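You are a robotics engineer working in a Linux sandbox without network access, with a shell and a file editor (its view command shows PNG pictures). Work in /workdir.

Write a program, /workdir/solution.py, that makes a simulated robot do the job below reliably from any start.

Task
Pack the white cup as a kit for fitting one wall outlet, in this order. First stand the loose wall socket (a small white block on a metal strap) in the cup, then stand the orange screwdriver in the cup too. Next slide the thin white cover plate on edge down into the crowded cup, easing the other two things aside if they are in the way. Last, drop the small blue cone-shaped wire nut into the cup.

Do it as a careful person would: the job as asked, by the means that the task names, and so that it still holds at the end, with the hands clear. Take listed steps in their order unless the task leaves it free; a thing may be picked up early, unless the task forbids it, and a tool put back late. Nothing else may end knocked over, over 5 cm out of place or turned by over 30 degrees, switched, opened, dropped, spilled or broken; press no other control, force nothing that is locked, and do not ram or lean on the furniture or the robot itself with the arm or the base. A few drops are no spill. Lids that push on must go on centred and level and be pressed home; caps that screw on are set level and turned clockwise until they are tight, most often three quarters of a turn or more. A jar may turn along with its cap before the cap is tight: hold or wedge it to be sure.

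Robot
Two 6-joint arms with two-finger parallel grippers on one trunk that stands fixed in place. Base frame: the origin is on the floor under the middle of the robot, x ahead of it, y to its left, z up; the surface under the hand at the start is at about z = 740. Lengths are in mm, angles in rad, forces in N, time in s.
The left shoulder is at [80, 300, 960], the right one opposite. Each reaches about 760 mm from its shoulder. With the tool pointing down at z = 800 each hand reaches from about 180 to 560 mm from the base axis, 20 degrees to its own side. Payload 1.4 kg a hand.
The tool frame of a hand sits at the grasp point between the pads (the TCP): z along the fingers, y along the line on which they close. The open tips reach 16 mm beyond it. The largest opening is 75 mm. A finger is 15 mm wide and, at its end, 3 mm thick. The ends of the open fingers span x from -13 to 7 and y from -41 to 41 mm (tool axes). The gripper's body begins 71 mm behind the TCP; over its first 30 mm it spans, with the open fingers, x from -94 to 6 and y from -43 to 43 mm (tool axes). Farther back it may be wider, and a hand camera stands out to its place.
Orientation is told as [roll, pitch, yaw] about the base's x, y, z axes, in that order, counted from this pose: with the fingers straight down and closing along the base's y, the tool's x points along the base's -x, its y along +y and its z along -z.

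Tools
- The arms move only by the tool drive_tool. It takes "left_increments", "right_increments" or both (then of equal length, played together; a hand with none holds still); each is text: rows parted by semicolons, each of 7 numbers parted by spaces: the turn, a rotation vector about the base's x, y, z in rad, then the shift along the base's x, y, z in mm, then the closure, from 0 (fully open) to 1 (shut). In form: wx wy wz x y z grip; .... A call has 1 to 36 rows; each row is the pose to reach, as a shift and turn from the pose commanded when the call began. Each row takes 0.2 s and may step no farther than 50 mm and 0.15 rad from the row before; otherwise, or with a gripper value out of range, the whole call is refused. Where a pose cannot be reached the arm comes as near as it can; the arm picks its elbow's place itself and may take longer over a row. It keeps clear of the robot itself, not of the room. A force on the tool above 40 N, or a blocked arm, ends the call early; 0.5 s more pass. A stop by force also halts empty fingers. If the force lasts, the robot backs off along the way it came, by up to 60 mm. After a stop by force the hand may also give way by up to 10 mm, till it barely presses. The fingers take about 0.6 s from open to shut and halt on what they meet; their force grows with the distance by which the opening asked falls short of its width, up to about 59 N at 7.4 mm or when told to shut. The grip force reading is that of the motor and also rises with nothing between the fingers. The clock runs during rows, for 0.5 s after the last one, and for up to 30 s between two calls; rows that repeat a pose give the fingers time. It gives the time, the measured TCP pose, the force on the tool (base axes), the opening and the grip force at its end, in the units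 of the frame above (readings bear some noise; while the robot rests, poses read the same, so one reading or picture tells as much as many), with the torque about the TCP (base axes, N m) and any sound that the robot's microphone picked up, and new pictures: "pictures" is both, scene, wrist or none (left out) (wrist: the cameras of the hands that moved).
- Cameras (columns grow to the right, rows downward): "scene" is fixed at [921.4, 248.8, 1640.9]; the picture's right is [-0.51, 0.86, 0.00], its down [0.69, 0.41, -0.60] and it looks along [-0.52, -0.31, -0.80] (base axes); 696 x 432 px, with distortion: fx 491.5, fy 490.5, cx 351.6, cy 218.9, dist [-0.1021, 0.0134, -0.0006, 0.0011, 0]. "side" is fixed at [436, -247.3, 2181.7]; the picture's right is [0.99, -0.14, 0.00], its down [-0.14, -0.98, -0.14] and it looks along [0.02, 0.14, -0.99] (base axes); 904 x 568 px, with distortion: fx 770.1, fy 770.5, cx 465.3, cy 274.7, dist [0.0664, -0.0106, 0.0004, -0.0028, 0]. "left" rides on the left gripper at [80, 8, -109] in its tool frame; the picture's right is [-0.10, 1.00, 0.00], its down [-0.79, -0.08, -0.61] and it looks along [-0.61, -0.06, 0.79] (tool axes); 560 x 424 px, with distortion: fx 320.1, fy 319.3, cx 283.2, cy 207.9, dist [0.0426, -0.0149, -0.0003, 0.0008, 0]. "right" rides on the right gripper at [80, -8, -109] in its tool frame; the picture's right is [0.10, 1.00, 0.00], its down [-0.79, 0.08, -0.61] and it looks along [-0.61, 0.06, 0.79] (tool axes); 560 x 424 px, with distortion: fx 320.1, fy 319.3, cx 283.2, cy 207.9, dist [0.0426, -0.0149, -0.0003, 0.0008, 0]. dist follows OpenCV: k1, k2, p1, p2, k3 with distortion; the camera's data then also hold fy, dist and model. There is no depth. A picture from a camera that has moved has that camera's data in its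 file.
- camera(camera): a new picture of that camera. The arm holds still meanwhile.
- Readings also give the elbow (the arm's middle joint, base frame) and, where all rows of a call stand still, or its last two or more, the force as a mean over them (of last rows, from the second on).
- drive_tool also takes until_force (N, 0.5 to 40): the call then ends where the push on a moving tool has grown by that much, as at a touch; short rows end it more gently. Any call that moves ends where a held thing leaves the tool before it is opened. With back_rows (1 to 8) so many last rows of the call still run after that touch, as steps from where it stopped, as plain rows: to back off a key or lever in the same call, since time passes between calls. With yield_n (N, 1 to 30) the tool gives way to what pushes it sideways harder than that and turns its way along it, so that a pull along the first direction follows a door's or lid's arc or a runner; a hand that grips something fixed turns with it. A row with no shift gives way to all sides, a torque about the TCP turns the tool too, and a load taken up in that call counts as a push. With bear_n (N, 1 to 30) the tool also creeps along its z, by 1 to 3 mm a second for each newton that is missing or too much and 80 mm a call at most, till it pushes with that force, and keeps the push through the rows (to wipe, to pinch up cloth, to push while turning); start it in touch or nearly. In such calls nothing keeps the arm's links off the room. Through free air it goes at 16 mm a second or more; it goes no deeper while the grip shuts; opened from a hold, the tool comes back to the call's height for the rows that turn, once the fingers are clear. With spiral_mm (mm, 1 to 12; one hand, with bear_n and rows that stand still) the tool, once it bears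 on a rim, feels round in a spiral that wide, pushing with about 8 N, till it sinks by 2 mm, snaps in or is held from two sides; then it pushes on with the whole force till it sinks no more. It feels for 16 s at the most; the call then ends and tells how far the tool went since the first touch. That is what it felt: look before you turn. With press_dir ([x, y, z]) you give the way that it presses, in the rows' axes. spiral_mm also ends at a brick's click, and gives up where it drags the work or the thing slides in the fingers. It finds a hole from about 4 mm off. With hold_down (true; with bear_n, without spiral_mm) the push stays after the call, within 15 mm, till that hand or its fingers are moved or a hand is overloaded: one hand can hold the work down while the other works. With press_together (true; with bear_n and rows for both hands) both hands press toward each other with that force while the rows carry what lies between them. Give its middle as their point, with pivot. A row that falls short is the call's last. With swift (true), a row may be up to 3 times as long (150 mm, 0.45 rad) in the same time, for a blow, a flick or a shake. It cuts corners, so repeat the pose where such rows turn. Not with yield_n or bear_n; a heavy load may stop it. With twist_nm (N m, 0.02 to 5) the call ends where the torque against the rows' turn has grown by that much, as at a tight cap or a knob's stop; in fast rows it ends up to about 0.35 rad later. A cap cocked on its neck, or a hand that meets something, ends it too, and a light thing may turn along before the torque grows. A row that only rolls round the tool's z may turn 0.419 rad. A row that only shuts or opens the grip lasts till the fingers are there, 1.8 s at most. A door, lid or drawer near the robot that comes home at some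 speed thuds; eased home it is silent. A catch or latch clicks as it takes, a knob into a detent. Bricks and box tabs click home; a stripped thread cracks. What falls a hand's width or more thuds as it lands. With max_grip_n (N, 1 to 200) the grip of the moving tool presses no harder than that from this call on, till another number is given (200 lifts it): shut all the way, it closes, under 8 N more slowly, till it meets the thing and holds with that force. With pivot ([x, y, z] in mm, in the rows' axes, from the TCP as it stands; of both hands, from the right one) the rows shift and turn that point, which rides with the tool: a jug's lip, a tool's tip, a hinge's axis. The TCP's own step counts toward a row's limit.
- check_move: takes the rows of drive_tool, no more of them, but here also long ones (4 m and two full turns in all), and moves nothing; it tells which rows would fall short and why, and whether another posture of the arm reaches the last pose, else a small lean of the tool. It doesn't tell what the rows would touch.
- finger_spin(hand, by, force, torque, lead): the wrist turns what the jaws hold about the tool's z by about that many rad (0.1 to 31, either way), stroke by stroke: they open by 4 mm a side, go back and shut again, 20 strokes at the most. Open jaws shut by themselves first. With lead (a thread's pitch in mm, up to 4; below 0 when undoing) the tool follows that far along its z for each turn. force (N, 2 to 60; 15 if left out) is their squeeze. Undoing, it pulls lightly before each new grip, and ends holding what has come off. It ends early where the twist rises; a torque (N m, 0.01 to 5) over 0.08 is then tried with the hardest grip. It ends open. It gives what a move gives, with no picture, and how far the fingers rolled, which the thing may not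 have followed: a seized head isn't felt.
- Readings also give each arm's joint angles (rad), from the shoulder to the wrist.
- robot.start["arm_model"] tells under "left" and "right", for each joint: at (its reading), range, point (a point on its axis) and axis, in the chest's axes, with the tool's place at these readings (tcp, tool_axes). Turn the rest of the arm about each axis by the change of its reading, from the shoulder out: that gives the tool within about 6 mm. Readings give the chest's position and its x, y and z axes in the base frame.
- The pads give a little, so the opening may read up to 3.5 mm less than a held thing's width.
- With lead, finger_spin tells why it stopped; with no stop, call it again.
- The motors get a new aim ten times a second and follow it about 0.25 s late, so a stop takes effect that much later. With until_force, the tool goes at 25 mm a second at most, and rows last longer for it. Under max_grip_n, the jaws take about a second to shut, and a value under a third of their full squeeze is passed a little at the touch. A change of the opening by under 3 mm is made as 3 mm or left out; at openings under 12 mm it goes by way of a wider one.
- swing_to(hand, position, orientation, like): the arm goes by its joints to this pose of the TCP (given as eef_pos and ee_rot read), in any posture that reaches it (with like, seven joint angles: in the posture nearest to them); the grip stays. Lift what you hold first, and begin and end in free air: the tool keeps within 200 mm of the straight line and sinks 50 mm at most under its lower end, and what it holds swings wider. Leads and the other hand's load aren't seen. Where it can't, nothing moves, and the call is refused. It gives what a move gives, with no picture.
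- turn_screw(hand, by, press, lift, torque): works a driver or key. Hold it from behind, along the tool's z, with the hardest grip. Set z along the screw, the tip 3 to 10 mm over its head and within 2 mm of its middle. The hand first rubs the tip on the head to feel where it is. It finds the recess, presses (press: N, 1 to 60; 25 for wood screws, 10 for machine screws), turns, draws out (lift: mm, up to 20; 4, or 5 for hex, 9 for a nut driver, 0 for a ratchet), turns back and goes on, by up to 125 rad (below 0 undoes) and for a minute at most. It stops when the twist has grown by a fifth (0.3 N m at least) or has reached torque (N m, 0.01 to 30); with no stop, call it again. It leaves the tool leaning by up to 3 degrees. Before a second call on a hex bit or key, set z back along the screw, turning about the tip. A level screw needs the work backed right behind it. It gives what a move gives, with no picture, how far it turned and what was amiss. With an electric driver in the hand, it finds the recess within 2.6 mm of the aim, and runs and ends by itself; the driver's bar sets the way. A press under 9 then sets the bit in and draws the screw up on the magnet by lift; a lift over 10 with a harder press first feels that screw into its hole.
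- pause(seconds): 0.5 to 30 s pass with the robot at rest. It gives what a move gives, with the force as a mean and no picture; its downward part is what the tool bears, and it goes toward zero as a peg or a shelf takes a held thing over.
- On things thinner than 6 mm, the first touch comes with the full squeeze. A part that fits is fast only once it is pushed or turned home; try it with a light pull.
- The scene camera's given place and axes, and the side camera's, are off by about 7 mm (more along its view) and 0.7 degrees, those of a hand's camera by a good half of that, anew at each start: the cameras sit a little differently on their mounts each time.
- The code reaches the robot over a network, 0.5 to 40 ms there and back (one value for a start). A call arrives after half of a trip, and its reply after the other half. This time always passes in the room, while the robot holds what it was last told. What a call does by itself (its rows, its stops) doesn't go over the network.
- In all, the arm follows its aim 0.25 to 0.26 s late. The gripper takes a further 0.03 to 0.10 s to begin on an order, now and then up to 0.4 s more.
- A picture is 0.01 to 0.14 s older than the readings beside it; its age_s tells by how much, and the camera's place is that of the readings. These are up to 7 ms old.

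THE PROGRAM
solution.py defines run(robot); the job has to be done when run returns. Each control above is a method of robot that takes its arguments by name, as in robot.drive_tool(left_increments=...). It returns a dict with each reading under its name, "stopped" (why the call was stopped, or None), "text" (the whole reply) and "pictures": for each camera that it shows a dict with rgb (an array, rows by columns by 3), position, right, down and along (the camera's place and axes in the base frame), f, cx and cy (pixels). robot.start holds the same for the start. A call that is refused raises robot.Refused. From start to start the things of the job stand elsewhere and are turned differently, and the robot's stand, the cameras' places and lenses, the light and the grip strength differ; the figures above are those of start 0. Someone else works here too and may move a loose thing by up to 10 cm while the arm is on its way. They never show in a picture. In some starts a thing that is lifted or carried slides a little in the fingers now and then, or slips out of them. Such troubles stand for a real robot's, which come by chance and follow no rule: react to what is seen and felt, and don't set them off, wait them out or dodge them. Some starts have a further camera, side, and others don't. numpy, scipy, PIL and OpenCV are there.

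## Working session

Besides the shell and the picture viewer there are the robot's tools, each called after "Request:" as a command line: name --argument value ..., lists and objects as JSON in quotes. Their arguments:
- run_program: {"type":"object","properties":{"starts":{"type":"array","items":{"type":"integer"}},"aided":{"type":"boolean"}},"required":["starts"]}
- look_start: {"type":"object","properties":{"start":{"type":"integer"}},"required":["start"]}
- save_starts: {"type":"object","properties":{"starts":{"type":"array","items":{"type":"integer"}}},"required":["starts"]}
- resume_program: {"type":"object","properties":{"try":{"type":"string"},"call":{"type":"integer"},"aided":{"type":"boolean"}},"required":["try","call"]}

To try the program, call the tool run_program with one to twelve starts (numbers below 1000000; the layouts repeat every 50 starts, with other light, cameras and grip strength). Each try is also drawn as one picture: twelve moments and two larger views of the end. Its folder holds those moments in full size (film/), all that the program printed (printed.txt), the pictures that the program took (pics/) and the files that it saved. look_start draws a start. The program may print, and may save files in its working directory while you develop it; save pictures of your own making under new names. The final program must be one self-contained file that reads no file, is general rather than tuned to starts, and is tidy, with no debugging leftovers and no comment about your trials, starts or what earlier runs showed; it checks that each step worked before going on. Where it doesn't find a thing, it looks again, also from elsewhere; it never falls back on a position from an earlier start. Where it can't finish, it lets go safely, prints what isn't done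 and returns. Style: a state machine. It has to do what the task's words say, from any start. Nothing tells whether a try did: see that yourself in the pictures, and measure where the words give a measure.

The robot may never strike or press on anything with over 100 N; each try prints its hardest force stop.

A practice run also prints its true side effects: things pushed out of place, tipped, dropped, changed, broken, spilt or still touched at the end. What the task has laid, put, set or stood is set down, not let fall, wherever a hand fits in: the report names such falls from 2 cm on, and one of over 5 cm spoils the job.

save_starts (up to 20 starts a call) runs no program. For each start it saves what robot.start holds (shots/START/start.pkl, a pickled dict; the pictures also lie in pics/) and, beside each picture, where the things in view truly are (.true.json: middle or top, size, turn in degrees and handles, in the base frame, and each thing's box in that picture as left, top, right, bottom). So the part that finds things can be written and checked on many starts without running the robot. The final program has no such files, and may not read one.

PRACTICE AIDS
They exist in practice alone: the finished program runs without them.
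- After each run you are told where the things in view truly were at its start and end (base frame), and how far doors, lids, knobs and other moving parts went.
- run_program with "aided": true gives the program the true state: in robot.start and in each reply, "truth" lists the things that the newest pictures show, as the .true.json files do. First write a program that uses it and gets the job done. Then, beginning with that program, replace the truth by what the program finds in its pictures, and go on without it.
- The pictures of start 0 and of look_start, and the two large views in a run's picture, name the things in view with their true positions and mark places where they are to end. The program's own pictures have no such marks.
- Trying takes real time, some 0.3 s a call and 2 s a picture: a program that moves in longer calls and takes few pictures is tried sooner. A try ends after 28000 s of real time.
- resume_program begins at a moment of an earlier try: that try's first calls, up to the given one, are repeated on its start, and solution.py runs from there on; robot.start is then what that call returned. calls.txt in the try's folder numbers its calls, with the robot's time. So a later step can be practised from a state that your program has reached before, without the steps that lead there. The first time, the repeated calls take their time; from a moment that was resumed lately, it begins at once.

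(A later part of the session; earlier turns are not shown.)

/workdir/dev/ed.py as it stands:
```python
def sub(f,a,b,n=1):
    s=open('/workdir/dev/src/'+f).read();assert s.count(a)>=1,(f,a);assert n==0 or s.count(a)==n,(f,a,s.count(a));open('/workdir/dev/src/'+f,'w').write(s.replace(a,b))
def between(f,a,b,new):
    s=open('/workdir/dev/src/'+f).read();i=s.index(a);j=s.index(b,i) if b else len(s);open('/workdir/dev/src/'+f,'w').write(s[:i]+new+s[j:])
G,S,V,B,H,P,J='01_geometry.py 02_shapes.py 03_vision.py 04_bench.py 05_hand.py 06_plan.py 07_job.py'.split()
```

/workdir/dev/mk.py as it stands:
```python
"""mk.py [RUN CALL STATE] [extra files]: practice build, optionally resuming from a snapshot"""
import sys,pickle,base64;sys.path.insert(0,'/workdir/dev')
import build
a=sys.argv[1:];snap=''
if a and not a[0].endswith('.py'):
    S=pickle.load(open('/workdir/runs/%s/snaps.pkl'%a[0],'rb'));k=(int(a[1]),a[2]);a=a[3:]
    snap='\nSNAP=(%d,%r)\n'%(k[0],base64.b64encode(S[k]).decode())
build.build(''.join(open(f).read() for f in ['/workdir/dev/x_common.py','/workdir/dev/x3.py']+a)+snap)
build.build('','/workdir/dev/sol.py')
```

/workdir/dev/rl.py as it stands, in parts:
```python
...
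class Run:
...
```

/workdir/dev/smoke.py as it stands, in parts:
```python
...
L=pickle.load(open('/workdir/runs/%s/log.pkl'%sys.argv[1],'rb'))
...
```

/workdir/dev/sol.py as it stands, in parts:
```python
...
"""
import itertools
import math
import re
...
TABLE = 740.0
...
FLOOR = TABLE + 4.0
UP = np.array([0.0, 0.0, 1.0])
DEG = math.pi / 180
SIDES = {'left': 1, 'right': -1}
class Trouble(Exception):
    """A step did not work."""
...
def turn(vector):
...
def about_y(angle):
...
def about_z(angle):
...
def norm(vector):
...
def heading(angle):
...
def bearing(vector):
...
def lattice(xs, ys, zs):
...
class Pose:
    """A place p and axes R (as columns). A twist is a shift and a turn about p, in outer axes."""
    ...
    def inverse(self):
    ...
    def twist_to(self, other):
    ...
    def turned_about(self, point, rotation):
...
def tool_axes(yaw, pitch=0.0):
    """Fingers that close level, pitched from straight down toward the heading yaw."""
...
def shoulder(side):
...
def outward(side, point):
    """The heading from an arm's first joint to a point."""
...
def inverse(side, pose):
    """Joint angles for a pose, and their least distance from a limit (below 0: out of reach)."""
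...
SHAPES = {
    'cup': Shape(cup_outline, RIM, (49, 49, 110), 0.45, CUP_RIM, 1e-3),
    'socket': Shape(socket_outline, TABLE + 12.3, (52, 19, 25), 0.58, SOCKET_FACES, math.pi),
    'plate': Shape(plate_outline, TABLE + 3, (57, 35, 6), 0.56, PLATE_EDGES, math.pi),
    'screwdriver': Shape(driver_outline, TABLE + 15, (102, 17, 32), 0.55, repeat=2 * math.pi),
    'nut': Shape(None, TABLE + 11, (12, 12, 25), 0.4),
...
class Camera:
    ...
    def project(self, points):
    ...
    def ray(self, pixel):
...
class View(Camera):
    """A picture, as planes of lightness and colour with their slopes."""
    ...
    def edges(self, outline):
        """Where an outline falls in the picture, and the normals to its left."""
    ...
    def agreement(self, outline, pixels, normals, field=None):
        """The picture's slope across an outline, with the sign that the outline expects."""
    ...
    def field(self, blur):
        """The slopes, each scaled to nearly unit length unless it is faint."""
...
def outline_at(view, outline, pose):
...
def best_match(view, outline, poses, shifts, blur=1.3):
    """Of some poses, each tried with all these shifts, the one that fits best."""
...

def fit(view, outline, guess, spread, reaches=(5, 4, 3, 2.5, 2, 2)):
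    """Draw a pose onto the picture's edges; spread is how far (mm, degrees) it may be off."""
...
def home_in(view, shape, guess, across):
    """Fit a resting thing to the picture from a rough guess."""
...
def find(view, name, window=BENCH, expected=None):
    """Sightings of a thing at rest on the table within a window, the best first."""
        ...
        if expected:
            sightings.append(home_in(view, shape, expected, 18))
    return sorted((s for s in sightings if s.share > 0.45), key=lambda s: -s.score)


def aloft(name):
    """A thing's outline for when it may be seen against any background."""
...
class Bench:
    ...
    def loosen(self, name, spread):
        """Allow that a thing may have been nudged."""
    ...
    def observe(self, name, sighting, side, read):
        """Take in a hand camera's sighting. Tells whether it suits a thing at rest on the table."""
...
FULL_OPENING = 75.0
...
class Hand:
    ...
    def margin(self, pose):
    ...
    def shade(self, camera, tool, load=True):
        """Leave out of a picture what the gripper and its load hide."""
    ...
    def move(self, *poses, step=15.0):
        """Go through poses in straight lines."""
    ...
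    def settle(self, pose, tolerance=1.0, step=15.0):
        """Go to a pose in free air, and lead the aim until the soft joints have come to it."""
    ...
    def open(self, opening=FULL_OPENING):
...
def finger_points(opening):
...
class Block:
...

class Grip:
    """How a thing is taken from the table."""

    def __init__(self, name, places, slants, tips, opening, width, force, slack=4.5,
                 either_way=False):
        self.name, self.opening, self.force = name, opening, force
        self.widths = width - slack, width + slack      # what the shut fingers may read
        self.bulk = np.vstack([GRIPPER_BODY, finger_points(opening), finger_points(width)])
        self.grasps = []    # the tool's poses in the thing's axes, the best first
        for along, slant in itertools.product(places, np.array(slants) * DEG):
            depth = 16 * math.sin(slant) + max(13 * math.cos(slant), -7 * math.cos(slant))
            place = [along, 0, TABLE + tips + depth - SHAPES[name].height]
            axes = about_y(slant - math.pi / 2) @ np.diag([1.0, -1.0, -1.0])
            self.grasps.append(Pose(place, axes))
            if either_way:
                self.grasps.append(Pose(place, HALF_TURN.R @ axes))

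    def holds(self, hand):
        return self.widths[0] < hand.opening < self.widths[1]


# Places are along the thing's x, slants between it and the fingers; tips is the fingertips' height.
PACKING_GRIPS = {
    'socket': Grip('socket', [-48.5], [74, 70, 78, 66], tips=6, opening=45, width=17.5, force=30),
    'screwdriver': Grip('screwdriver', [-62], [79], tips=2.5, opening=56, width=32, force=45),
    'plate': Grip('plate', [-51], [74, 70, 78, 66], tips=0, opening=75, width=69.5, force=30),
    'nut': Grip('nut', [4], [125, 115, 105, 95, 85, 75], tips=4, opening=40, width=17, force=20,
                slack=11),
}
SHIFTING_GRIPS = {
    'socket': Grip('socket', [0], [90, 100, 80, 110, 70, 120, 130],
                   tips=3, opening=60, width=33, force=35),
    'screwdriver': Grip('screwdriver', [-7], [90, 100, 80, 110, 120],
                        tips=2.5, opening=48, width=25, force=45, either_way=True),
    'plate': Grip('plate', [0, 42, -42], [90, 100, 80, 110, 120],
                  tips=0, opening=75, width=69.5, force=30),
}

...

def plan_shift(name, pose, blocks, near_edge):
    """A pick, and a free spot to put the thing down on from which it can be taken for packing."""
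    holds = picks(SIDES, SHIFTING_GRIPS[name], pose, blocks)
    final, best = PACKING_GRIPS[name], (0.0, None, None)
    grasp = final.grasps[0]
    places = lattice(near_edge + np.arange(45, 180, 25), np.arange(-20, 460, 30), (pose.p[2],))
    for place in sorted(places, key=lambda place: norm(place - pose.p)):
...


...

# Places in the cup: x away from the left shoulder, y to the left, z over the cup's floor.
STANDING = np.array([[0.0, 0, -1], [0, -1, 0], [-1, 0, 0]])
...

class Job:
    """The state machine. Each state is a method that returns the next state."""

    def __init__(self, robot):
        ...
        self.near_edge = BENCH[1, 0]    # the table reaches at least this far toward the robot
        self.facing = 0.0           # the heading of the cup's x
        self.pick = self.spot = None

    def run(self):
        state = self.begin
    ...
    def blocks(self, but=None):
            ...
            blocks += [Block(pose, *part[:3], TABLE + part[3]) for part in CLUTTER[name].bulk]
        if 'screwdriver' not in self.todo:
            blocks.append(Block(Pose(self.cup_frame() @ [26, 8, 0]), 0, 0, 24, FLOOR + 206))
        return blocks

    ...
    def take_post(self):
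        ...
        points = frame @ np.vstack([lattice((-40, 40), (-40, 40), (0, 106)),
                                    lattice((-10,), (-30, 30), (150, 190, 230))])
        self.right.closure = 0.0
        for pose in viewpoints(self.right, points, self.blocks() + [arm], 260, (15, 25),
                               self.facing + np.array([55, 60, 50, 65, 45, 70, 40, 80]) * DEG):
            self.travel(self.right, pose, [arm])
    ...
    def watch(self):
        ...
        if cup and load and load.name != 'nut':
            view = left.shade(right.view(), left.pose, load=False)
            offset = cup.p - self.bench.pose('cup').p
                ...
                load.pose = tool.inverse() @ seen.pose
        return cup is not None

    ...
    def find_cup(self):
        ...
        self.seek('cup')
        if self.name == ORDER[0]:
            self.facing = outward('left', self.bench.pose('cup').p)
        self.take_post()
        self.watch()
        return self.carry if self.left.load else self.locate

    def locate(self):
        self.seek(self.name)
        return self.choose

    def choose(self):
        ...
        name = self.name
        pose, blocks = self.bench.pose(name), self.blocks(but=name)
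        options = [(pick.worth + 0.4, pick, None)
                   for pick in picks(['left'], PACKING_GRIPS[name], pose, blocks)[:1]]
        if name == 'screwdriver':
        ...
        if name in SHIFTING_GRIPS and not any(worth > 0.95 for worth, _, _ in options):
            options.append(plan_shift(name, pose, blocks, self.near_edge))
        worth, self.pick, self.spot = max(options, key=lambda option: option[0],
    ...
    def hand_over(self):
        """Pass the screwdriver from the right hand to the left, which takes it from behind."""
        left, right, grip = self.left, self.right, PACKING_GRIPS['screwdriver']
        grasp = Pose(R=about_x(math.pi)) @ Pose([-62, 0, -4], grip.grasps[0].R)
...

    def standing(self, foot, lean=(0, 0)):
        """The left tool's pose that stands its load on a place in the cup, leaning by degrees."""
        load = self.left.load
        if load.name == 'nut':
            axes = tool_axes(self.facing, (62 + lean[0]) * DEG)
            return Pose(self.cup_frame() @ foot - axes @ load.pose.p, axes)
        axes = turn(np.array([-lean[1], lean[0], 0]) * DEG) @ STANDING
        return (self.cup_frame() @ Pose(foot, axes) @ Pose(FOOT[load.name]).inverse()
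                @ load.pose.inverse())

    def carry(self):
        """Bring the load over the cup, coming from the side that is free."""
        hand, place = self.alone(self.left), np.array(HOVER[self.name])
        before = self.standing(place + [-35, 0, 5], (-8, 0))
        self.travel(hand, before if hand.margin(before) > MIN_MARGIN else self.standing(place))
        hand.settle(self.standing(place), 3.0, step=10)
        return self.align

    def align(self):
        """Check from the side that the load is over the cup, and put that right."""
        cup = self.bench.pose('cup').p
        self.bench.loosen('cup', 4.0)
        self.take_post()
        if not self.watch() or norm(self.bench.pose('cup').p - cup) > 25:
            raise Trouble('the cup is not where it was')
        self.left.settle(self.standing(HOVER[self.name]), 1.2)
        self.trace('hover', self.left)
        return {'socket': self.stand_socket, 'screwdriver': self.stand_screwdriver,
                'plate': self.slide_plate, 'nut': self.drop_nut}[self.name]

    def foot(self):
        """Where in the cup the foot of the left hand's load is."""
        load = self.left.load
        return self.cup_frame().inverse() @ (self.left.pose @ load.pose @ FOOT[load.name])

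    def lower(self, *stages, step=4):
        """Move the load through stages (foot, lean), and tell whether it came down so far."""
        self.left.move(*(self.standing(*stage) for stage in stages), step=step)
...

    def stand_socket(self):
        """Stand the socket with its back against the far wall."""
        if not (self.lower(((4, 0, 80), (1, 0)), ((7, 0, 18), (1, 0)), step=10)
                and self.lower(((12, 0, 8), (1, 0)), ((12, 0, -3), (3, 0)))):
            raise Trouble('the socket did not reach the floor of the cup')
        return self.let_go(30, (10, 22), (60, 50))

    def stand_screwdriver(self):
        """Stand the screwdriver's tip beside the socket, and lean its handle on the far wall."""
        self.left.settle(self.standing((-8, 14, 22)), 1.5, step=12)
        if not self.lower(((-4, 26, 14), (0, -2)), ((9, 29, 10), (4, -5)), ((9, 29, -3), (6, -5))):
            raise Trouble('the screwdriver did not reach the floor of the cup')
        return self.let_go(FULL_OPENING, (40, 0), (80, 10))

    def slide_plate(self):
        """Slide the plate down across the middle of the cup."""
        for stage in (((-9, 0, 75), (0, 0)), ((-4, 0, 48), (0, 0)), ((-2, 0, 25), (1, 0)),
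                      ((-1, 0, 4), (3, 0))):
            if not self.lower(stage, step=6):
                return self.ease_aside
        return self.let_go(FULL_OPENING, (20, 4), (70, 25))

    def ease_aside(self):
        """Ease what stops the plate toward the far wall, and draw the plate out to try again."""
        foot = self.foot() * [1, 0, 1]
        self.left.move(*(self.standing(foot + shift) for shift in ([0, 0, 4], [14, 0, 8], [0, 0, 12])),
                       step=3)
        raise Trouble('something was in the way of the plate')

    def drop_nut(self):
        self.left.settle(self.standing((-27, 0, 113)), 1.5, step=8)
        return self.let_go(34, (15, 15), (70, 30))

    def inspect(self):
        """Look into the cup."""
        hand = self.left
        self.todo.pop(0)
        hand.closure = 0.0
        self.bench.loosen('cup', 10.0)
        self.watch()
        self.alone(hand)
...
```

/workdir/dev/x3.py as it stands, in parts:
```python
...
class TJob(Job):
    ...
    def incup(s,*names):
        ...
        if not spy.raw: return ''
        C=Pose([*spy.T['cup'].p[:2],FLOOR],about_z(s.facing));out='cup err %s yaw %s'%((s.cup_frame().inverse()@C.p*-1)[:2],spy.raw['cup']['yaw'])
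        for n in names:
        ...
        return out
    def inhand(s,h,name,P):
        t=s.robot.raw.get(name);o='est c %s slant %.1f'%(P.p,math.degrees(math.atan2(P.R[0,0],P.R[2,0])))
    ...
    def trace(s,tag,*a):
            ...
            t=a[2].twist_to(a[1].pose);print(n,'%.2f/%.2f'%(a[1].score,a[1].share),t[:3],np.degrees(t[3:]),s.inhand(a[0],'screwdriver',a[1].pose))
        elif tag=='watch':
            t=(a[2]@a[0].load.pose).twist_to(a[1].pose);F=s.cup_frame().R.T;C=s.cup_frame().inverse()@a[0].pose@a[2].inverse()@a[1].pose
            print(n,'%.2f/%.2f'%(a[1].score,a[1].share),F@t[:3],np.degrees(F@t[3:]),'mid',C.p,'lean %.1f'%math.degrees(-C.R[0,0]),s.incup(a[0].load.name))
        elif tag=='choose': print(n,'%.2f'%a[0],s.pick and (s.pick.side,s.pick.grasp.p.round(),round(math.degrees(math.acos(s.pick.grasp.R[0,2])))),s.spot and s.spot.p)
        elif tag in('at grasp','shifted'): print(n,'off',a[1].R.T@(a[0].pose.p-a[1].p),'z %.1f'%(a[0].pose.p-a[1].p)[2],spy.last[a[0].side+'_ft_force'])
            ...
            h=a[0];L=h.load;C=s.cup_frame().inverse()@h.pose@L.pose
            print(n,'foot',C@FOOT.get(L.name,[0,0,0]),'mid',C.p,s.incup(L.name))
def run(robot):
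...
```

```bash
cd /workdir; cat dev/truths.py | head -20; cat > /tmp/a.py <<'EOF'
exec(open('/workdir/dev/rl.py').read())
import json,glob
def truth(s):
    T={}
    for f in glob.glob('/workdir/shots/%d/pics/*.true.json'%s):
        d=json.load(open(f));d=d if isinstance(d,list) else d.get('things',d.get('truth'))
        for t in d:
            c=t.get('centre',t.get('top'));n=TN.get(t['name'])
            if n and not(n=='nut' and c[2]>753.5): T[n]=np.array(c,float)
    return T
def pose(cup,f,name,slant,foot,lean):
    g=Grip(name,{'socket':[-48.5],'plate':[-51],'screwdriver':[-62]}[name],[slant],{'socket':6,'plate':0,'screwdriver':2.5}[name],50,20,20).grasps[0]
    axes=turn(np.array([-lean[1],lean[0],0])*DEG)@STANDING
    return Pose([*cup[:2],FLOOR],about_z(f))@Pose(foot,axes)@Pose(FOOT[name]).inverse()@g
rows=[]
for s in range(40):
    T=truth(s)
    if 'cup' not in T: continue
    rows.append((norm((T['cup']-shoulder('left'))[:2]),s,T))
for r,s,T in sorted(rows,key=lambda x:x[0]):
    cup=T['cup'];o=outward('left',cup);out='%2d r%3d b%4.0f'%(s,r,o/DEG)
    for off in (0,-20,-35):
        ok=[sl for sl in range(46,96,2) if min(inverse('left',pose(cup,o+off*DEG,n,sl,ft,(0,0)))[1] for n,ft in (('socket',(2,0,140)),('socket',(12,0,0)),('plate',(-20,0,140)),('plate',(-5,0,0))))>0.04]
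        out+=' | %d: %s'%(off,(ok[0],ok[-1]) if ok else None)
    C=Pose(cup,about_z(o)).inverse()
    out+=' | '+' '.join('%s %s'%(n[:2],(C@T[n])[:2].round().astype(int)) for n in('plate','nut') if n in T and norm((T[n]-cup)[:2])<190)
    print(out)
EOF
python3 /tmp/a.py
```

```text
import pickle,json,glob,numpy as np
NM={'wash cup':'cup','brush cup':'cup','unfitted wall receptacle':'socket','cross screwdriver':'driver','outlet cover plate':'plate','wire nut':'nut','flagging tape':'tape','laser level':'laser'}
def pick(things,T=None):
    T={} if T is None else T
    for t in things:
        if t['name']=='wire nut' and t['centre'][2]>753.5 and t['centre'][2]<757 and t['centre'][0]>590 and t['centre'][1]>240: continue
        if t['name'] in NM: T[NM[t['name']]]=(np.array(t.get('centre',t.get('top'))),np.radians(t['yaw']))
    return T
def truth(s):
    T={}
    for f in glob.glob(f'/workdir/shots/{s}/pics/*.true.json'): pick(json.load(open(f))['things'],T)
    return T
 4 r408 b -18 | 0: (46, 76) | -20: (46, 80) | -35: (46, 84) | nu [-88 108]
13 r418 b   7 | 0: (46, 78) | -20: (46, 80) | -35: (46, 84) | nu [-46 -88]
36 r448 b -20 | 0: (46, 80) | -20: (46, 82) | -35: (46, 86) | pl [-111  -65] nu [-127   27]
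35 r475 b -25 | 0: (46, 82) | -20: (46, 84) | -35: (46, 88) | pl [  11 -116] nu [ 86 129]
 6 r480 b  -8 | 0: (46, 82) | -20: (46, 84) | -35: (46, 88) | pl [-157  -73]
34 r483 b -10 | 0: (46, 82) | -20: (46, 84) | -35: (46, 88) | nu [-133   55]
37 r484 b -22 | 0: (46, 82) | -20: (46, 84) | -35: (46, 88) | nu [-158  -23]
28 r499 b -16 | 0: (46, 84) | -20: (46, 86) | -35: (46, 88) | pl [-146   16]
25 r507 b -23 | 0: (46, 84) | -20: (46, 86) | -35: (46, 90) | nu [-64 -88]
22 r509 b -23 | 0: (46, 84) | -20: (46, 86) | -35: (46, 90) | pl [-113  -16] nu [-17  81]
31 r510 b  -4 | 0: (46, 84) | -20: (46, 86) | -35: (46, 90) | nu [-139   46]
 3 r517 b -15 | 0: (46, 86) | -20: (46, 88) | -35: (46, 90) | pl [-177  -48]
23 r521 b -25 | 0: (46, 86) | -20: (46, 88) | -35: (46, 90) | 
17 r524 b -36 | 0: (46, 86) | -20: (46, 88) | -35: (46, 90) | nu [-82  81]
38 r532 b -20 | 0: (46, 86) | -20: (46, 88) | -35: (46, 92) | nu [-119  -48]
39 r535 b -24 | 0: (46, 88) | -20: (46, 88) | -35: (46, 92) | nu [-135   45]
18 r541 b -28 | 0: (46, 88) | -20: (46, 90) | -35: (46, 92) | pl [-123  -61]
16 r544 b   6 | 0: (46, 88) | -20: (46, 90) | -35: (46, 92) | pl [-158  -59] nu [-95  59]
15 r545 b  -7 | 0: (46, 88) | -20: (46, 90) | -35: (46, 92) | pl [-177  -33]
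10 r550 b -20 | 0: (46, 88) | -20: (46, 90) | -35: (46, 92) | nu [-74  98]
 9 r559 b -12 | 0: (46, 90) | -20: (46, 92) | -35: (46, 94) | nu [-108   49]
30 r559 b -14 | 0: (46, 90) | -20: (46, 92) | -35: (46, 94) | nu [-173  -42]
29 r562 b -26 | 0: (46, 90) | -20: (46, 92) | -35: (46, 94) | pl [-157 -101] nu [-111   24]
 5 r568 b -24 | 0: (46, 90) | -20: (46, 92) | -35: (46, 94) | nu [-91 -98]
 2 r577 b -17 | 0: (46, 92) | -20: (46, 92) | -35: (46, 94) | nu [-155   18]
12 r578 b  -6 | 0: (46, 92) | -20: (46, 94) | -35: (46, 94) | pl [-146 -117]
 8 r579 b -24 | 0: (46, 92) | -20: (46, 94) | -35: (46, 94) | pl [-133  -60] nu [-60 124]
20 r589 b -16 | 0: (46, 92) | -20: (46, 94) | -35: (46, 94) | pl [-164   33]
 1 r595 b -21 | 0: (46, 94) | -20: (46, 94) | -35: (46, 94) | 
21 r602 b -31 | 0: (46, 94) | -20: (46, 94) | -35: (48, 94) | 
14 r608 b -13 | 0: (46, 94) | -20: (46, 94) | -35: (48, 94) | pl [-128  -79]
11 r615 b -15 | 0: (46, 94) | -20: (46, 94) | -35: (50, 94) | 
 7 r621 b -20 | 0: (46, 94) | -20: (46, 94) | -35: (52, 94) | pl [-139  -96]
24 r634 b -22 | 0: (48, 94) | -20: (50, 94) | -35: (56, 94) | 
19 r657 b -22 | 0: (52, 94) | -20: (56, 94) | -35: (62, 94) | nu [-119  -68]
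32 r658 b -34 | 0: (52, 94) | -20: (56, 94) | -35: (62, 94) | nu [-134   38]
33 r663 b -23 | 0: (54, 94) | -20: (56, 94) | -35: (64, 94) | pl [-148  -91]
 0 r693 b -26 | 0: (62, 94) | -20: (64, 94) | -35: (72, 94) | nu [-170   17]
26 r698 b -29 | 0: (62, 94) | -20: (66, 94) | -35: (74, 94) | 
27 r706 b -37 | 0: (64, 94) | -20: (68, 94) | -35: (76, 94) | 
```

```bash
cd /workdir; cp -r dev/src dev/src_015; cat > /tmp/e.py <<'EOF'
exec(open('/workdir/dev/ed.py').read())
# vision: wide search by turning about the camera
sub(V,'''def fit(view, outline, guess, spread''','''def swivel(view, outline, pose, reach):
    """Turn a pose about the camera, by up to so many pixels, to where it fits best."""
    rows = outline_at(view, outline, pose)
    pixels, normals = view.edges(rows)
    shifts = np.array(list(itertools.product(range(-reach, reach + 1, 2), repeat=2)))
    scores = view.agreement(rows, pixels + shifts[:, None], normals, view.field(2)).sum(1)
    a, b = (view.ray(view.project(pose.p) + shift) for shift in (0, shifts[scores.argmax()]))
    return pose.turned_about(view.pose.p, turn(np.cross(a, b) / norm(a) / norm(b)))


def fit(view, outline, guess, spread''')
sub(V,'''            sightings.append(home_in(view, shape, expected, 18))
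''','''            sightings += [home_in(view, shape, expected, 18),
                          home_in(view, shape, swivel(view, shape.outline, expected, 56), 6)]
''')
# grips by fingertip place, slants by the cup's distance
between(P,'class Grip:','SHIFTING_GRIPS = {','''class Grip:
    """How a thing is taken from the table."""

    def __init__(self, name, places, slants, tips, opening, width, force, slack=4.5,
                 either_way=False):
        self.name, self.opening, self.force = name, opening, force
        self.widths = width - slack, width + slack      # what the shut fingers may read
        self.bulk = np.vstack([GRIPPER_BODY, finger_points(opening), finger_points(width)])
        self.grasps = []    # the tool's poses in the thing's axes, the best first
        for along, slant in itertools.product(places, np.array(slants) * DEG):
            depth = 16 * math.sin(slant) + max(13 * math.cos(slant), -7 * math.cos(slant))
            place = [along - 16 * math.cos(slant), 0, TABLE + tips + depth - SHAPES[name].height]
            axes = about_y(slant - math.pi / 2) @ np.diag([1.0, -1.0, -1.0])
            self.grasps.append(Pose(place, axes))
            if either_way:
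                self.grasps.append(Pose(place, HALF_TURN.R @ axes))

    def holds(self, hand):
        return self.widths[0] < hand.opening < self.widths[1]

    def narrowed(self, worth):
        """This grip with just the grasps that are worth 1 or more, or else with the best one."""
        grip = copy.copy(self)
        grip.grasps = [g for g in self.grasps if worth(g) >= 1] or [max(self.grasps, key=worth)]
        return grip


# Places are the fingertips' along the thing's x, tips their height; slants are from x to the fingers.
PACKING_GRIPS = {
    'socket': Grip('socket', [-44], [66, 70, 62, 74], tips=6, opening=45, width=17.5, force=30),
    'screwdriver': Grip('screwdriver', [-59], [76, 72, 80, 84],
                        tips=2.5, opening=56, width=32, force=45),
    'plate': Grip('plate', [-48], [66, 70, 62, 74], tips=0, opening=75, width=69.5, force=30),
    'nut': Grip('nut', [0], [125, 115, 105, 95, 85, 75],
                tips=4, opening=40, width=17, force=20, slack=11),
}
''')
sub(G,'import itertools\n','import copy\nimport itertools\n')
sub(P,'''def plan_shift(name, pose, blocks, near_edge):
    """A pick, and a free spot to put the thing down on from which it can be taken for packing."""
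    holds = picks(SIDES, SHIFTING_GRIPS[name], pose, blocks)
    final, best = PACKING_GRIPS[name], (0.0, None, None)
    grasp = final.grasps[0]
''','''def plan_shift(final, pose, blocks, near_edge):
    """A pick, and a free spot to put the thing down on from which the final grip can take it."""
    name, grasp, best = final.name, final.grasps[0], (0.0, None, None)
    holds = picks(SIDES, SHIFTING_GRIPS[name], pose, blocks)
''')
between(J,'# Places in the cup','class Job:','''# Places in the cup: x away from the left shoulder, y toward the side that the screwdriver's handle
# is to lean to, z over the cup's floor. A thing's foot is the middle of its lower end.
STANDING = np.array([[0.0, 0, -1], [0, -1, 0], [-1, 0, 0]])
FOOT = {'socket': [52, 0, 7.2], 'screwdriver': [102, 0, 0], 'plate': [57, 0, 0], 'nut': [0, 0, 0]}
HOVER = {'socket': (3, 0, 128), 'screwdriver': (-8, 0, 128), 'plate': (-24, 0, 128),
         'nut': (-12, -20, 145)}
HANDLE_BEARING = 72 * DEG


''')
sub(J,'''        self.facing = 0.0           # the heading of the cup's x
''','''        self.facing = 0.0           # the heading of the cup's x
        self.side = 1               # 1 if the cup's y is to the left, -1 if to the right
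        self.handle = None          # the heading to which the screwdriver in the cup leans
''')
sub(J,'''        if 'screwdriver' not in self.todo:
            blocks.append(Block(Pose(self.cup_frame() @ [26, 8, 0]), 0, 0, 24, FLOOR + 206))
''','''        if self.handle is not None:
            handle = Pose(self.cup_frame().p + 55 * heading(self.handle), about_z(self.handle))
            blocks.append(Block(handle, 15, 0, 22, FLOOR + 190))
''')
sub(J,'''                                    lattice((-10,), (-30, 30), (150, 190, 230))])''','''                                    lattice((-15,), (-30, 30), (150, 190, 235))])''')
sub(J,'''np.array([55, 60, 50, 65, 45, 70, 40, 80])''','''np.array([60, 65, 55, 50, 70, 45, 40, 80])''')
between(J,'''            view = left.shade(right.view(), left.pose, load=False)''','''        return cup is not None''','''            frame = self.cup_frame().inverse()
            camera = frame @ (right.pose @ right.mount - (cup.p - self.bench.pose('cup').p))
            tool = frame @ left.pose
            view = right.shade(View(right.picture, camera), camera @ right.mount.inverse())
            left.shade(view, tool, load=False)
            poses = [tool @ load.pose.turned_about(np.zeros(3), about_y(tip * DEG))
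                     for tip in range(-15, 16, 3)]
            steps = np.arange(-14, 15, 2)
            guess = best_match(view, aloft(load.name), poses, lattice(steps, (0,), steps))
            seen = fit(view, aloft(load.name), guess, (4, 1.5, 4, 1, 2.5, 1.5), (3, 2, 2))
            self.trace('watch', left, seen, tool)
            if seen.score > 0.33:
                load.pose = tool.inverse() @ seen.pose
''')
between(J,'''        if self.name == ORDER[0]:''','''        self.take_post()
        self.watch()
        return self.carry''','''        if self.name == ORDER[0]:
            self.facing = outward('left', self.bench.pose('cup').p)
            self.side = max((1, -1), key=self.room_for_handle)
''')
sub(J,'''    def locate(self):''','''    def room_for_handle(self, side):
        """How far the screwdriver's handle would be from the things that are picked up after it."""
        handle = self.cup_frame() @ (80 * heading(side * HANDLE_BEARING))
        return min([150] + [norm(self.bench.pose(name).p - handle)
                            for name in self.bench.known & {'plate', 'nut'}])

    def packing_grip(self):
        """The grip for the next thing, with the slants at which the arm can put it in the cup."""
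        name, frame = self.name, self.cup_frame()

        def reach(grasp):
            return min(inverse('left', frame @ Pose([0, 0, z], about_y(lean * DEG) @ STANDING)
                               @ Pose(FOOT[name]).inverse() @ grasp)[1]
                       for z in (0, 150) for lean in (-6, 7)) / MIN_MARGIN

        return PACKING_GRIPS[name] if name == 'nut' else PACKING_GRIPS[name].narrowed(reach)

    def locate(self):''')
sub(J,'''        pose, blocks = self.bench.pose(name), self.blocks(but=name)
        options = [(pick.worth + 0.4, pick, None)
                   for pick in picks(['left'], PACKING_GRIPS[name], pose, blocks)[:1]]''','''        grip, pose, blocks = self.packing_grip(), self.bench.pose(name), self.blocks(but=name)
        options = [(pick.worth + 0.4, pick, None) for pick in picks(['left'], grip, pose, blocks)[:1]]''')
sub(J,'plan_shift(name, pose, blocks, self.near_edge)','plan_shift(grip, pose, blocks, self.near_edge)')
sub(J,"self.left, self.right, PACKING_GRIPS['screwdriver']","self.left, self.right, self.packing_grip()")
between(J,'    def standing(self','    def foot(self)','''    def standing(self, foot, lean=(0, 0)):
        """The left tool's pose that stands its load on a place in the cup, leaning by degrees."""
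        load, frame = self.left.load, self.cup_frame()
        foot = np.array(foot) * [1, self.side, 1]

        def tool(extra):
            if load.name == 'nut':
                axes = tool_axes(self.facing, (62 - extra) * DEG)
                return Pose(frame @ foot - axes @ load.pose.p, axes)
            axes = turn(np.array([-lean[1] * self.side, lean[0] + extra, 0]) * DEG) @ STANDING
            return frame @ Pose(foot, axes) @ Pose(FOOT[load.name]).inverse() @ load.pose.inverse()

        return max((tool(extra) for extra in sorted(range(-10, 11), key=abs)),
                   key=lambda pose: min(self.left.margin(pose), 0.02))

    def carry(self):
        """Bring the load over the cup, coming from the side that is free."""
        hand, place = self.alone(self.left), np.array(HOVER[self.name])
        self.travel(hand, self.standing(place + [-30, 0, 22]))
        hand.settle(self.standing(place + [0, 0, 6]), 3.0, step=10)
        return self.align

    def align(self):
        """Check from the side that the load is over the cup, and put that right."""
        cup = self.bench.pose('cup').p
        self.bench.loosen('cup', 4.0)
        self.take_post()
        if not self.watch() and not self.cup_is_fresh:
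            raise Trouble('the cup is not where it was')
        if norm(self.bench.pose('cup').p - cup) > 15:
            return self.carry
        self.left.settle(self.standing(HOVER[self.name]), 1.2)
        self.trace('hover', self.left)
        return {'socket': self.stand_socket, 'screwdriver': self.stand_screwdriver,
                'plate': self.slide_plate, 'nut': self.drop_nut}[self.name]

''')
sub(J,'''        return self.cup_frame().inverse() @ (self.left.pose @ load.pose @ FOOT[load.name])
''','''        place = self.cup_frame().inverse() @ (self.left.pose @ load.pose @ FOOT[load.name])
        return place * [1, self.side, 1]
''')
sub(J,'''        self.pick = self.spot = None
''','''        self.cup_is_fresh = False   # whether the left hand has found it since taking its load
        self.pick = self.spot = None
''')
sub(J,'''        self.take_post()
        self.watch()
        return self.carry if''','''        self.cup_is_fresh = bool(self.left.load)
        self.take_post()
        self.watch()
        return self.carry if''')
sub(J,'''        self.seek(self.name)
        return self.choose''','''        self.cup_is_fresh = False
        self.seek(self.name)
        return self.choose''')
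between(J,'    def stand_socket(self)','    def inspect(self)','''    def stand_socket(self):
        """Stand the socket with its back against the far wall."""
        self.left.move(self.standing((5, -1, 80)), step=10)
        self.left.settle(self.standing((7, -2, 20), (1, 0)), 1.5, step=10)
        self.trace('h20', self.left)
        if not self.lower(((12, -2, 12), (2, 0)), ((11, -2, -2), (3, 0)), step=3):
            raise Trouble('the socket did not reach the floor of the cup')
        return self.let_go(30, (10, 22), (60, 50))

    def stand_screwdriver(self):
        """Stand the screwdriver across the cup, in front of the socket, with its neck on the rim."""
        way = heading(HANDLE_BEARING)
        self.left.move(self.standing((-7, 0, 50)), step=12)
        self.left.settle(self.standing(-24 * way + UP * 14, 24 * way), 1.5, step=10)
        self.trace('h14', self.left)
        if not self.lower((-29 * way + UP * 7, 27 * way), (-30 * way - UP * 1, 27.5 * way), step=3):
            raise Trouble('the screwdriver did not reach the floor of the cup')
        self.handle = self.facing + self.side * HANDLE_BEARING
        return self.let_go(FULL_OPENING, (40, 0), (80, 10))

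    def slide_plate(self):
        """Put the plate in corner first, and slide it down along the screwdriver."""
        self.left.settle(self.standing((-22, 3, 119), (0, -10)), 1.2)
        self.left.settle(self.standing((-9, 3, 119), (0, -10)), 1.2, step=5)
        self.trace('h119', self.left)
        for stages in ((((-9, 3, 103), (0, -10)),),
                       (((-9, -3, 103), (0, -10)), ((-9, -3, 93), (0, -9)), ((-9, 0, 75), (0, 0))),
                       (((-8, 0, 48), (-1, 0)),), (((-7, 0, 25), (-2, 0)),), (((-5, 0, 2), (-2, 0)),)):
            if not self.lower(*stages):
                return self.ease_aside
        return self.let_go(FULL_OPENING, (20, 4), (70, 25))

    def ease_aside(self):
        """Ease what stops the plate toward the far wall, and draw the plate out to try again."""
        foot = self.foot() * [1, 0, 1]
        self.left.move(*(self.standing(foot + shift) for shift in ([0, 0, 4], [8, 0, 8], [0, 0, 12])),
                       step=3)
        raise Trouble('something was in the way of the plate')

    def drop_nut(self):
        self.left.settle(self.standing((-2, -20, 123)), 1.5, step=8)
        return self.let_go(34, (15, 15), (70, 30))

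''')
EOF
python3 /tmp/e.py; cat > /tmp/e2.py <<'EOF'
s=open('/workdir/dev/x3.py').read()
a=s.index("        elif tag=='watch':");b=s.index("        elif tag=='choose'")
s=s[:a]+"""        elif tag=='watch':
            t=(a[2]@a[0].load.pose).twist_to(a[1].pose);C=a[1].pose
            print(n,'%.2f/%.2f'%(a[1].score,a[1].share),t[:3],np.degrees(t[3:]),'mid',C.p,'lean %.1f'%math.degrees(-C.R[0,0]),s.incup(a[0].load.name))
"""+s[b:]
a=s.index("        C=Pose([*spy.T['cup']");b=s.index("    def inhand")
s=s[:a]+"""        c=spy.raw['cup'];C=Pose([*spy.T['cup'].p[:2],FLOOR],about_z(s.facing));out='cup err %s %s'%((s.cup_frame().inverse()@C.p*-1)[:2],'z%d'%c['top'][2] if c.get('top',[0,0,744])[2]>744 else '')
        for n in names:
            t=spy.raw[n];c=C.inverse()@np.array(t.get('centre',t.get('top')));out+=' | %s %s t%s'%(n[:3],c.round().astype(int),t.get('tilt'))
            if n=='screwdriver' and t.get('handles'): d=C.inverse()@np.array(t['handles'][0]);out+=' h%s b%.0f'%(d.round().astype(int),math.degrees(bearing(d-c)))
        return out
"""+s[b:]
s=s.replace("""print(n,'foot',C@FOOT.get(L.name,[0,0,0]),'mid',C.p,s.incup(L.name))""","""print(n,'foot',(C@FOOT[L.name]).round().astype(int),'mid',C.p.round().astype(int),s.incup(*[m for m in ORDER if m not in s.todo[1:]][::-1]))""")
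open('/workdir/dev/x3.py','w').write(s)
EOF
python3 /tmp/e2.py; python3 dev/mk.py; cat dev/smoke.py; cat > /tmp/a.py <<'EOF'
exec(open('/workdir/dev/rl.py').read())
import time
for run,i in (('015_start0',8),('015_start0',51),('015_start0',57),('015_start22',72)):
    R=Run(run);h=R.hand('right',i);v=h.view();e=h.bench.pose('cup');t=time.time()
    for s in find(v,'cup',np.array([e.p[:2]-130,e.p[:2]+130]),e)[:2]: print(run,i,'%.2f'%s.score,s.pose.p-e.p,np.degrees(s.pose.R[:2,2]),h.bench.observe('cup',s,'right',h.read) if s.score>.45 else '',time.time()-t)
EOF
python3 /tmp/a.py
```

```text
"""replay a logged run against solution.py as far as the calls agree in kind"""
import sys,pickle,runpy,os,tempfile
L=pickle.load(open('/workdir/runs/%s/log.pkl'%sys.argv[1],'rb'))
class R:
    start=L[0][2];i=0
    class Refused(Exception): pass
    def __getattr__(s,k):
        def f(**kw):
            R.i+=1
            if R.i>=len(L) or L[R.i][0]!=k: print('replay ends at',R.i);sys.exit()
            return L[R.i][2]
        return f
os.chdir(tempfile.mkdtemp());runpy.run_path('/workdir/solution.py')['run'](R())
015_start0 8 0.47 [ -7.4  -8.7 -36.5] [5.5 0.2] True 0.1718132495880127
015_start0 8 0.20 [ -9.8 -15.3 -11.1] [3.1 0.8]  0.17210817337036133
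015_start0 51 0.61 [-13.6 -10.5 -35.8] [ 6.3 -0.2] True 0.16352415084838867
015_start0 51 0.19 [-54.6  67.9   4.8] [-2.1  1.6]  0.16373181343078613
015_start0 57 0.58 [-21.1 -13.3 -33.4] [ 5.8 -0.1] True 0.1469564437866211
015_start0 57 0.28 [-52.1 -25.7 -19.5] [-0.8  1. ]  0.14716172218322754
015_start22 72 0.67 [-2.2 -1.1  0.5] [0.5 0.1] True 0.14493656158447266
015_start22 72 0.67 [-2.4 -1.1  0.6] [0.5 0.1] True 0.14578962326049805
```

Request:
run_program --starts '[22,5,4]' --aided true

```text
start 22: the program ran to its end; ended at 620 s after 536 calls; force stops 2, the hardest at 40 N; side effects: wash cup was pushed out of place; picture: runs/016_start22/film.png
truly, at the start (base frame, mm): unfitted wall receptacle middle [363.0, 234.0, 752.0], turned -97.0 degrees; wash cup top [530.0, 104.0, 744.0], turned -5.0 degrees; cross screwdriver middle [399.0, -299.0, 755.0], turned 137.0 degrees; outlet cover plate middle [420.0, 133.0, 743.0], turned -2.0 degrees; wire nut middle [545.0, 185.0, 752.0], turned -107.0 degrees; laser level switch middle [574.0, -389.0, 841.0], turned to -0.0 degrees (shut 0.0, open 44.0); laser level middle [580.0, -400.0, 787.0], turned -75.0 degrees; flagging tape middle [460.0, -94.0, 755.0], turned -90.0 degrees; brush cup middle [530.0, 104.0, 795.0], turned -5.0 degrees; wire nut middle [654.0, 374.0, 755.0], turned -97.0 degrees; stud finder middle [420.0, -580.0, 756.0], turned 70.0 degrees; wire nut middle [682.0, 342.0, 755.0], turned -87.0 degrees; stud finder switch middle [405.0, -620.0, 778.0], turned to -0.0 degrees (shut 0.0, open 44.0); wire nut middle [654.0, 469.0, 755.0], turned -180.0 degrees; wire nut middle [710.0, 311.0, 755.0], turned -171.0 degrees; wire nut middle [682.0, 438.0, 755.0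], turned -175.0 degrees
truly, at the end (base frame, mm): unfitted wall receptacle middle [638.0, 87.0, 780.0], turned -90.0 degrees; cross screwdriver middle [572.0, 89.0, 756.0], turned 117.0 degrees; outlet cover plate middle [420.0, 133.0, 743.0], turned -2.0 degrees; wire nut middle [545.0, 185.0, 752.0], turned -107.0 degrees; laser level switch middle [574.0, -389.0, 841.0], turned to -0.0 degrees (shut 0.0, open 44.0); pendulum lock middle [539.0, -390.0, 787.0], turned to -0.0 degrees (shut 0.0, open 44.0); stud finder middle [420.0, -580.0, 756.0], turned 70.0 degrees; laser level middle [580.0, -400.0, 787.0], turned -75.0 degrees; stud finder switch middle [405.0, -620.0, 778.0], turned to -0.0 degrees (shut 0.0, open 44.0); flagging tape middle [460.0, -94.0, 755.0], turned -90.0 degrees; electrical box middle [580.0, -580.0, 775.0], turned -40.0 degrees; wire nut middle [654.0, 374.0, 755.0], turned -97.0 degrees
truly, parts that move: laser level switch turns from 0 (shut) to 44 (open) degrees: -0 at the start, -0 to -0 on the way, -0 at the end; stud finder switch turns from 0 (shut) to 44 (open) degrees: -0 at the start, -0 to -0 on the way, -0 at the end; pendulum lock turns from 0 (shut) to 44 (open) degrees: -0 at the start, -0 to -0 on the way, -0 at the end; voltage pen switch turns from 0 (shut) to 44 (open) degrees: -0 at the start, -0 to -0 on the way, -0 at the end; print button slides from 0 (shut) to 3 (open) mm: -0 at the start, -0 to -0 on the way, -0 at the end; label dial turns from 0 (shut) to 120 (open) degrees: 0 at the start, 0 to 0 on the way, 0 at the end
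Setback: the screwdriver did not reach the floor of the cup
Setback: the cup was not found
Setback: the cup was not found
Setback: the cup was not found
Setback: the cup was not found
Setback: the cup was not found
Setback: the cup was not found
Setback: the cup was not found
Setback: the cup was not found
Setback: the cup was not found
Setback: the cup was not found
   STOP 382 stopped in row 3 (left hand): the force on the tool passed its limit at 40 N (the readings are from after the stop); the commanded pose is now the measured one
Setback: the left arm was stopped: stopped in row 3 (left hand): the force on the tool passed its limit at 40 N (the readings are from after the stop); the commanded pose is now the measured one
   STOP 383 stopped in row 4 (left hand): the force on the tool passed its limit at 40 N (the readings are from after the stop); the commanded pose is now the measured one
Setback: the right arm was stopped: stopped in row 4 (left hand): the force on the tool passed its limit at 40 N (the readings are from after the stop); the commanded pose is now the measured one
Setback: the fingers did not close on the plate as they should
Setback: the fingers did not close on the plate as they should
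Not in the cup: plate, nut

start 5: the program ran to its end; ended at 900 s after 429 calls; force stops 0; side effects: plate on the floor; picture: runs/016_start5/film.png
truly, at the start (base frame, mm): unfitted wall receptacle middle [514.0, 179.0, 752.0], turned -67.0 degrees; wash cup top [580.0, 70.0, 744.0], turned -165.0 degrees; cross screwdriver middle [448.0, -369.0, 755.0], turned 77.0 degrees; outlet cover plate middle [366.0, 3.0, 743.0], turned -63.0 degrees; wire nut middle [457.0, 17.0, 752.0], turned 71.0 degrees; flagging tape middle [460.0, -190.0, 755.0], turned -90.0 degrees; pendulum lock middle [539.0, -390.0, 787.0], turned to -0.0 degrees (shut 0.0, open 44.0); laser level switch middle [574.0, -389.0, 841.0], turned to -0.0 degrees (shut 0.0, open 44.0); laser level middle [580.0, -400.0, 787.0], turned -75.0 degrees; wire nut middle [654.0, 374.0, 755.0], turned -97.0 degrees; stud finder middle [420.0, -580.0, 756.0], turned 70.0 degrees; brush cup middle [580.0, 70.0, 795.0], turned -165.0 degrees; wire nut middle [682.0, 342.0, 755.0], turned -87.0 degrees; stud finder switch middle [405.0, -620.0, 778.0], turned to -0.0 degrees (shut 0.0, open 44.0); wire nut middle [654.0, 469.0, 755.0], turned -180.0 degrees; wire nut middle [710.0, 311.0, 755.0], turned -171.0 degrees
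truly, at the end (base frame, mm): unfitted wall receptacle middle [597.0, 57.0, 796.0], turned -118.0 degrees; wash cup top [579.0, 69.0, 744.0], turned -164.0 degrees; cross screwdriver middle [592.0, 80.0, 833.0], turned -126.0 degrees; wire nut middle [457.0, 17.0, 752.0], turned 71.0 degrees; laser level switch middle [574.0, -389.0, 841.0], turned to -0.0 degrees (shut 0.0, open 44.0); pendulum lock middle [539.0, -390.0, 787.0], turned to -0.0 degrees (shut 0.0, open 44.0); flagging tape middle [460.0, -190.0, 755.0], turned -90.0 degrees; stud finder middle [420.0, -580.0, 756.0], turned 70.0 degrees; stud finder switch middle [405.0, -620.0, 778.0], turned to -0.0 degrees (shut 0.0, open 44.0); laser level middle [580.0, -400.0, 787.0], turned -75.0 degrees; electrical box middle [580.0, -580.0, 775.0], turned -40.0 degrees; wire nut middle [654.0, 374.0, 755.0], turned -97.0 degrees; wire nut middle [654.0, 469.0, 755.0], turned -180.0 degrees
truly, parts that move: pendulum lock turns from 0 (shut) to 44 (open) degrees: -0 at the start, -0 to -0 on the way, -0 at the end; laser level switch turns from 0 (shut) to 44 (open) degrees: -0 at the start, -0 to -0 on the way, -0 at the end; stud finder switch turns from 0 (shut) to 44 (open) degrees: -0 at the start, -0 to -0 on the way, -0 at the end; voltage pen switch turns from 0 (shut) to 44 (open) degrees: -0 at the start, -0 to -0 on the way, -0 at the end; print button slides from 0 (shut) to 3 (open) mm: -0 at the start, -0 to -0 on the way, -0 at the end; label dial turns from 0 (shut) to 120 (open) degrees: 0 at the start, 0 to 0 on the way, 0 at the end
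Setback: the fingers did not close on the plate as they should
Setback: the plate was not found
Setback: the plate was not found
Setback: the plate was not found
Setback: the plate was not found
Setback: the plate was not found
Setback: the plate was not found
Setback: the plate was not found
Setback: the plate was not found
Setback: the plate was not found
Setback: the plate was not found
Setback: the plate was not found
Setback: the plate was not found
Setback: the plate was not found
Setback: the plate was not found
Not in the cup: plate, nut

start 4: the program ran to its end; ended at 683 s after 371 calls; force stops 1, the hardest at 40 N; side effects: wash cup tipped; wash cup was pushed out of place; picture: runs/016_start4/film.png
truly, at the start (base frame, mm): unfitted wall receptacle middle [424.0, 350.0, 752.0], turned -94.0 degrees; wash cup top [448.0, 171.0, 744.0], turned -66.0 degrees; cross screwdriver middle [348.0, -294.0, 755.0], turned 24.0 degrees; outlet cover plate middle [289.0, 11.0, 743.0], turned 172.0 degrees; wire nut middle [398.0, 301.0, 752.0], turned 50.0 degrees; brush cup middle [448.0, 171.0, 795.0], turned -66.0 degrees; laser level switch middle [524.0, -439.0, 841.0], turned to -0.0 degrees (shut 0.0, open 44.0); pendulum lock middle [489.0, -440.0, 787.0], turned to -0.0 degrees (shut 0.0, open 44.0); laser level middle [530.0, -450.0, 787.0], turned -75.0 degrees; wire nut middle [604.0, 324.0, 755.0], turned -97.0 degrees; wire nut middle [632.0, 292.0, 755.0], turned -87.0 degrees; wire nut middle [604.0, 419.0, 755.0], turned -180.0 degrees; flagging tape middle [410.0, -58.0, 755.0], turned -90.0 degrees; wire nut middle [632.0, 388.0, 755.0], turned -175.0 degrees; wire nut middle [632.0, 419.0, 755.0], turned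 -88.0 degrees; wire nut middle [660.0, 261.0, 755.0], turned -171.0 degrees
truly, at the end (base frame, mm): unfitted wall receptacle middle [304.0, 117.0, 752.0], turned 68.0 degrees; cross screwdriver middle [391.0, 113.0, 748.0], turned -102.0 degrees; outlet cover plate middle [289.0, 11.0, 743.0], turned 172.0 degrees; wire nut middle [398.0, 301.0, 752.0], turned 50.0 degrees; laser level switch middle [524.0, -439.0, 841.0], turned to -0.0 degrees (shut 0.0, open 44.0); pendulum lock middle [489.0, -440.0, 787.0], turned to -0.0 degrees (shut 0.0, open 44.0); laser level middle [530.0, -450.0, 787.0], turned -75.0 degrees; stud finder middle [370.0, -630.0, 756.0], turned 70.0 degrees; stud finder switch middle [355.0, -670.0, 778.0], turned to -0.0 degrees (shut 0.0, open 44.0); wire nut middle [604.0, 324.0, 755.0], turned -97.0 degrees; wire nut middle [604.0, 419.0, 755.0], turned -180.0 degrees; flagging tape middle [410.0, -58.0, 755.0], turned -90.0 degrees; wire nut middle [632.0, 388.0, 755.0], turned -175.0 degrees; nine-volt battery middle [600.0, 500.0, 748.0], turned -77.0 degrees; wire nut middle [632.0, 419.0, 755.0], turned -88.0 degrees; wire nut middle [632.0, 292.0, 755.0], turned -87.0 degrees
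truly, parts that move: laser level switch turns from 0 (shut) to 44 (open) degrees: -0 at the start, -0 to -0 on the way, -0 at the end; pendulum lock turns from 0 (shut) to 44 (open) degrees: -0 at the start, -0 to -0 on the way, -0 at the end; stud finder switch turns from 0 (shut) to 44 (open) degrees: -0 at the start, -0 to -0 on the way, -0 at the end; voltage pen switch turns from 0 (shut) to 44 (open) degrees: -0 at the start, -0 to -0 on the way, -0 at the end; battery cover turns from 0 (shut) to 110 (open) degrees: -0 at the start, -0 to -0 on the way, -0 at the end
Setback: the screwdriver did not reach the floor of the cup
   STOP 118 stopped in row 3 (left hand): the force on the tool passed its limit at 40 N (the readings are from after the stop); the commanded pose is now the measured one
Setback: the left arm was stopped: stopped in row 3 (left hand): the force on the tool passed its limit at 40 N (the readings are from after the stop); the commanded pose is now the measured one
Setback: the cup was not found
Setback: the cup was not found
Setback: the cup was not found
Setback: the cup was not found
Setback: the cup was not found
Setback: the cup was not found
Setback: the cup was not found
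Setback: the cup was not found
Setback: the cup was not found
Setback: the cup was not found
Setback: the cup was not found
Setback: the cup was not found
Setback: the cup was not found
Not in the cup: screwdriver, plate, nut
```

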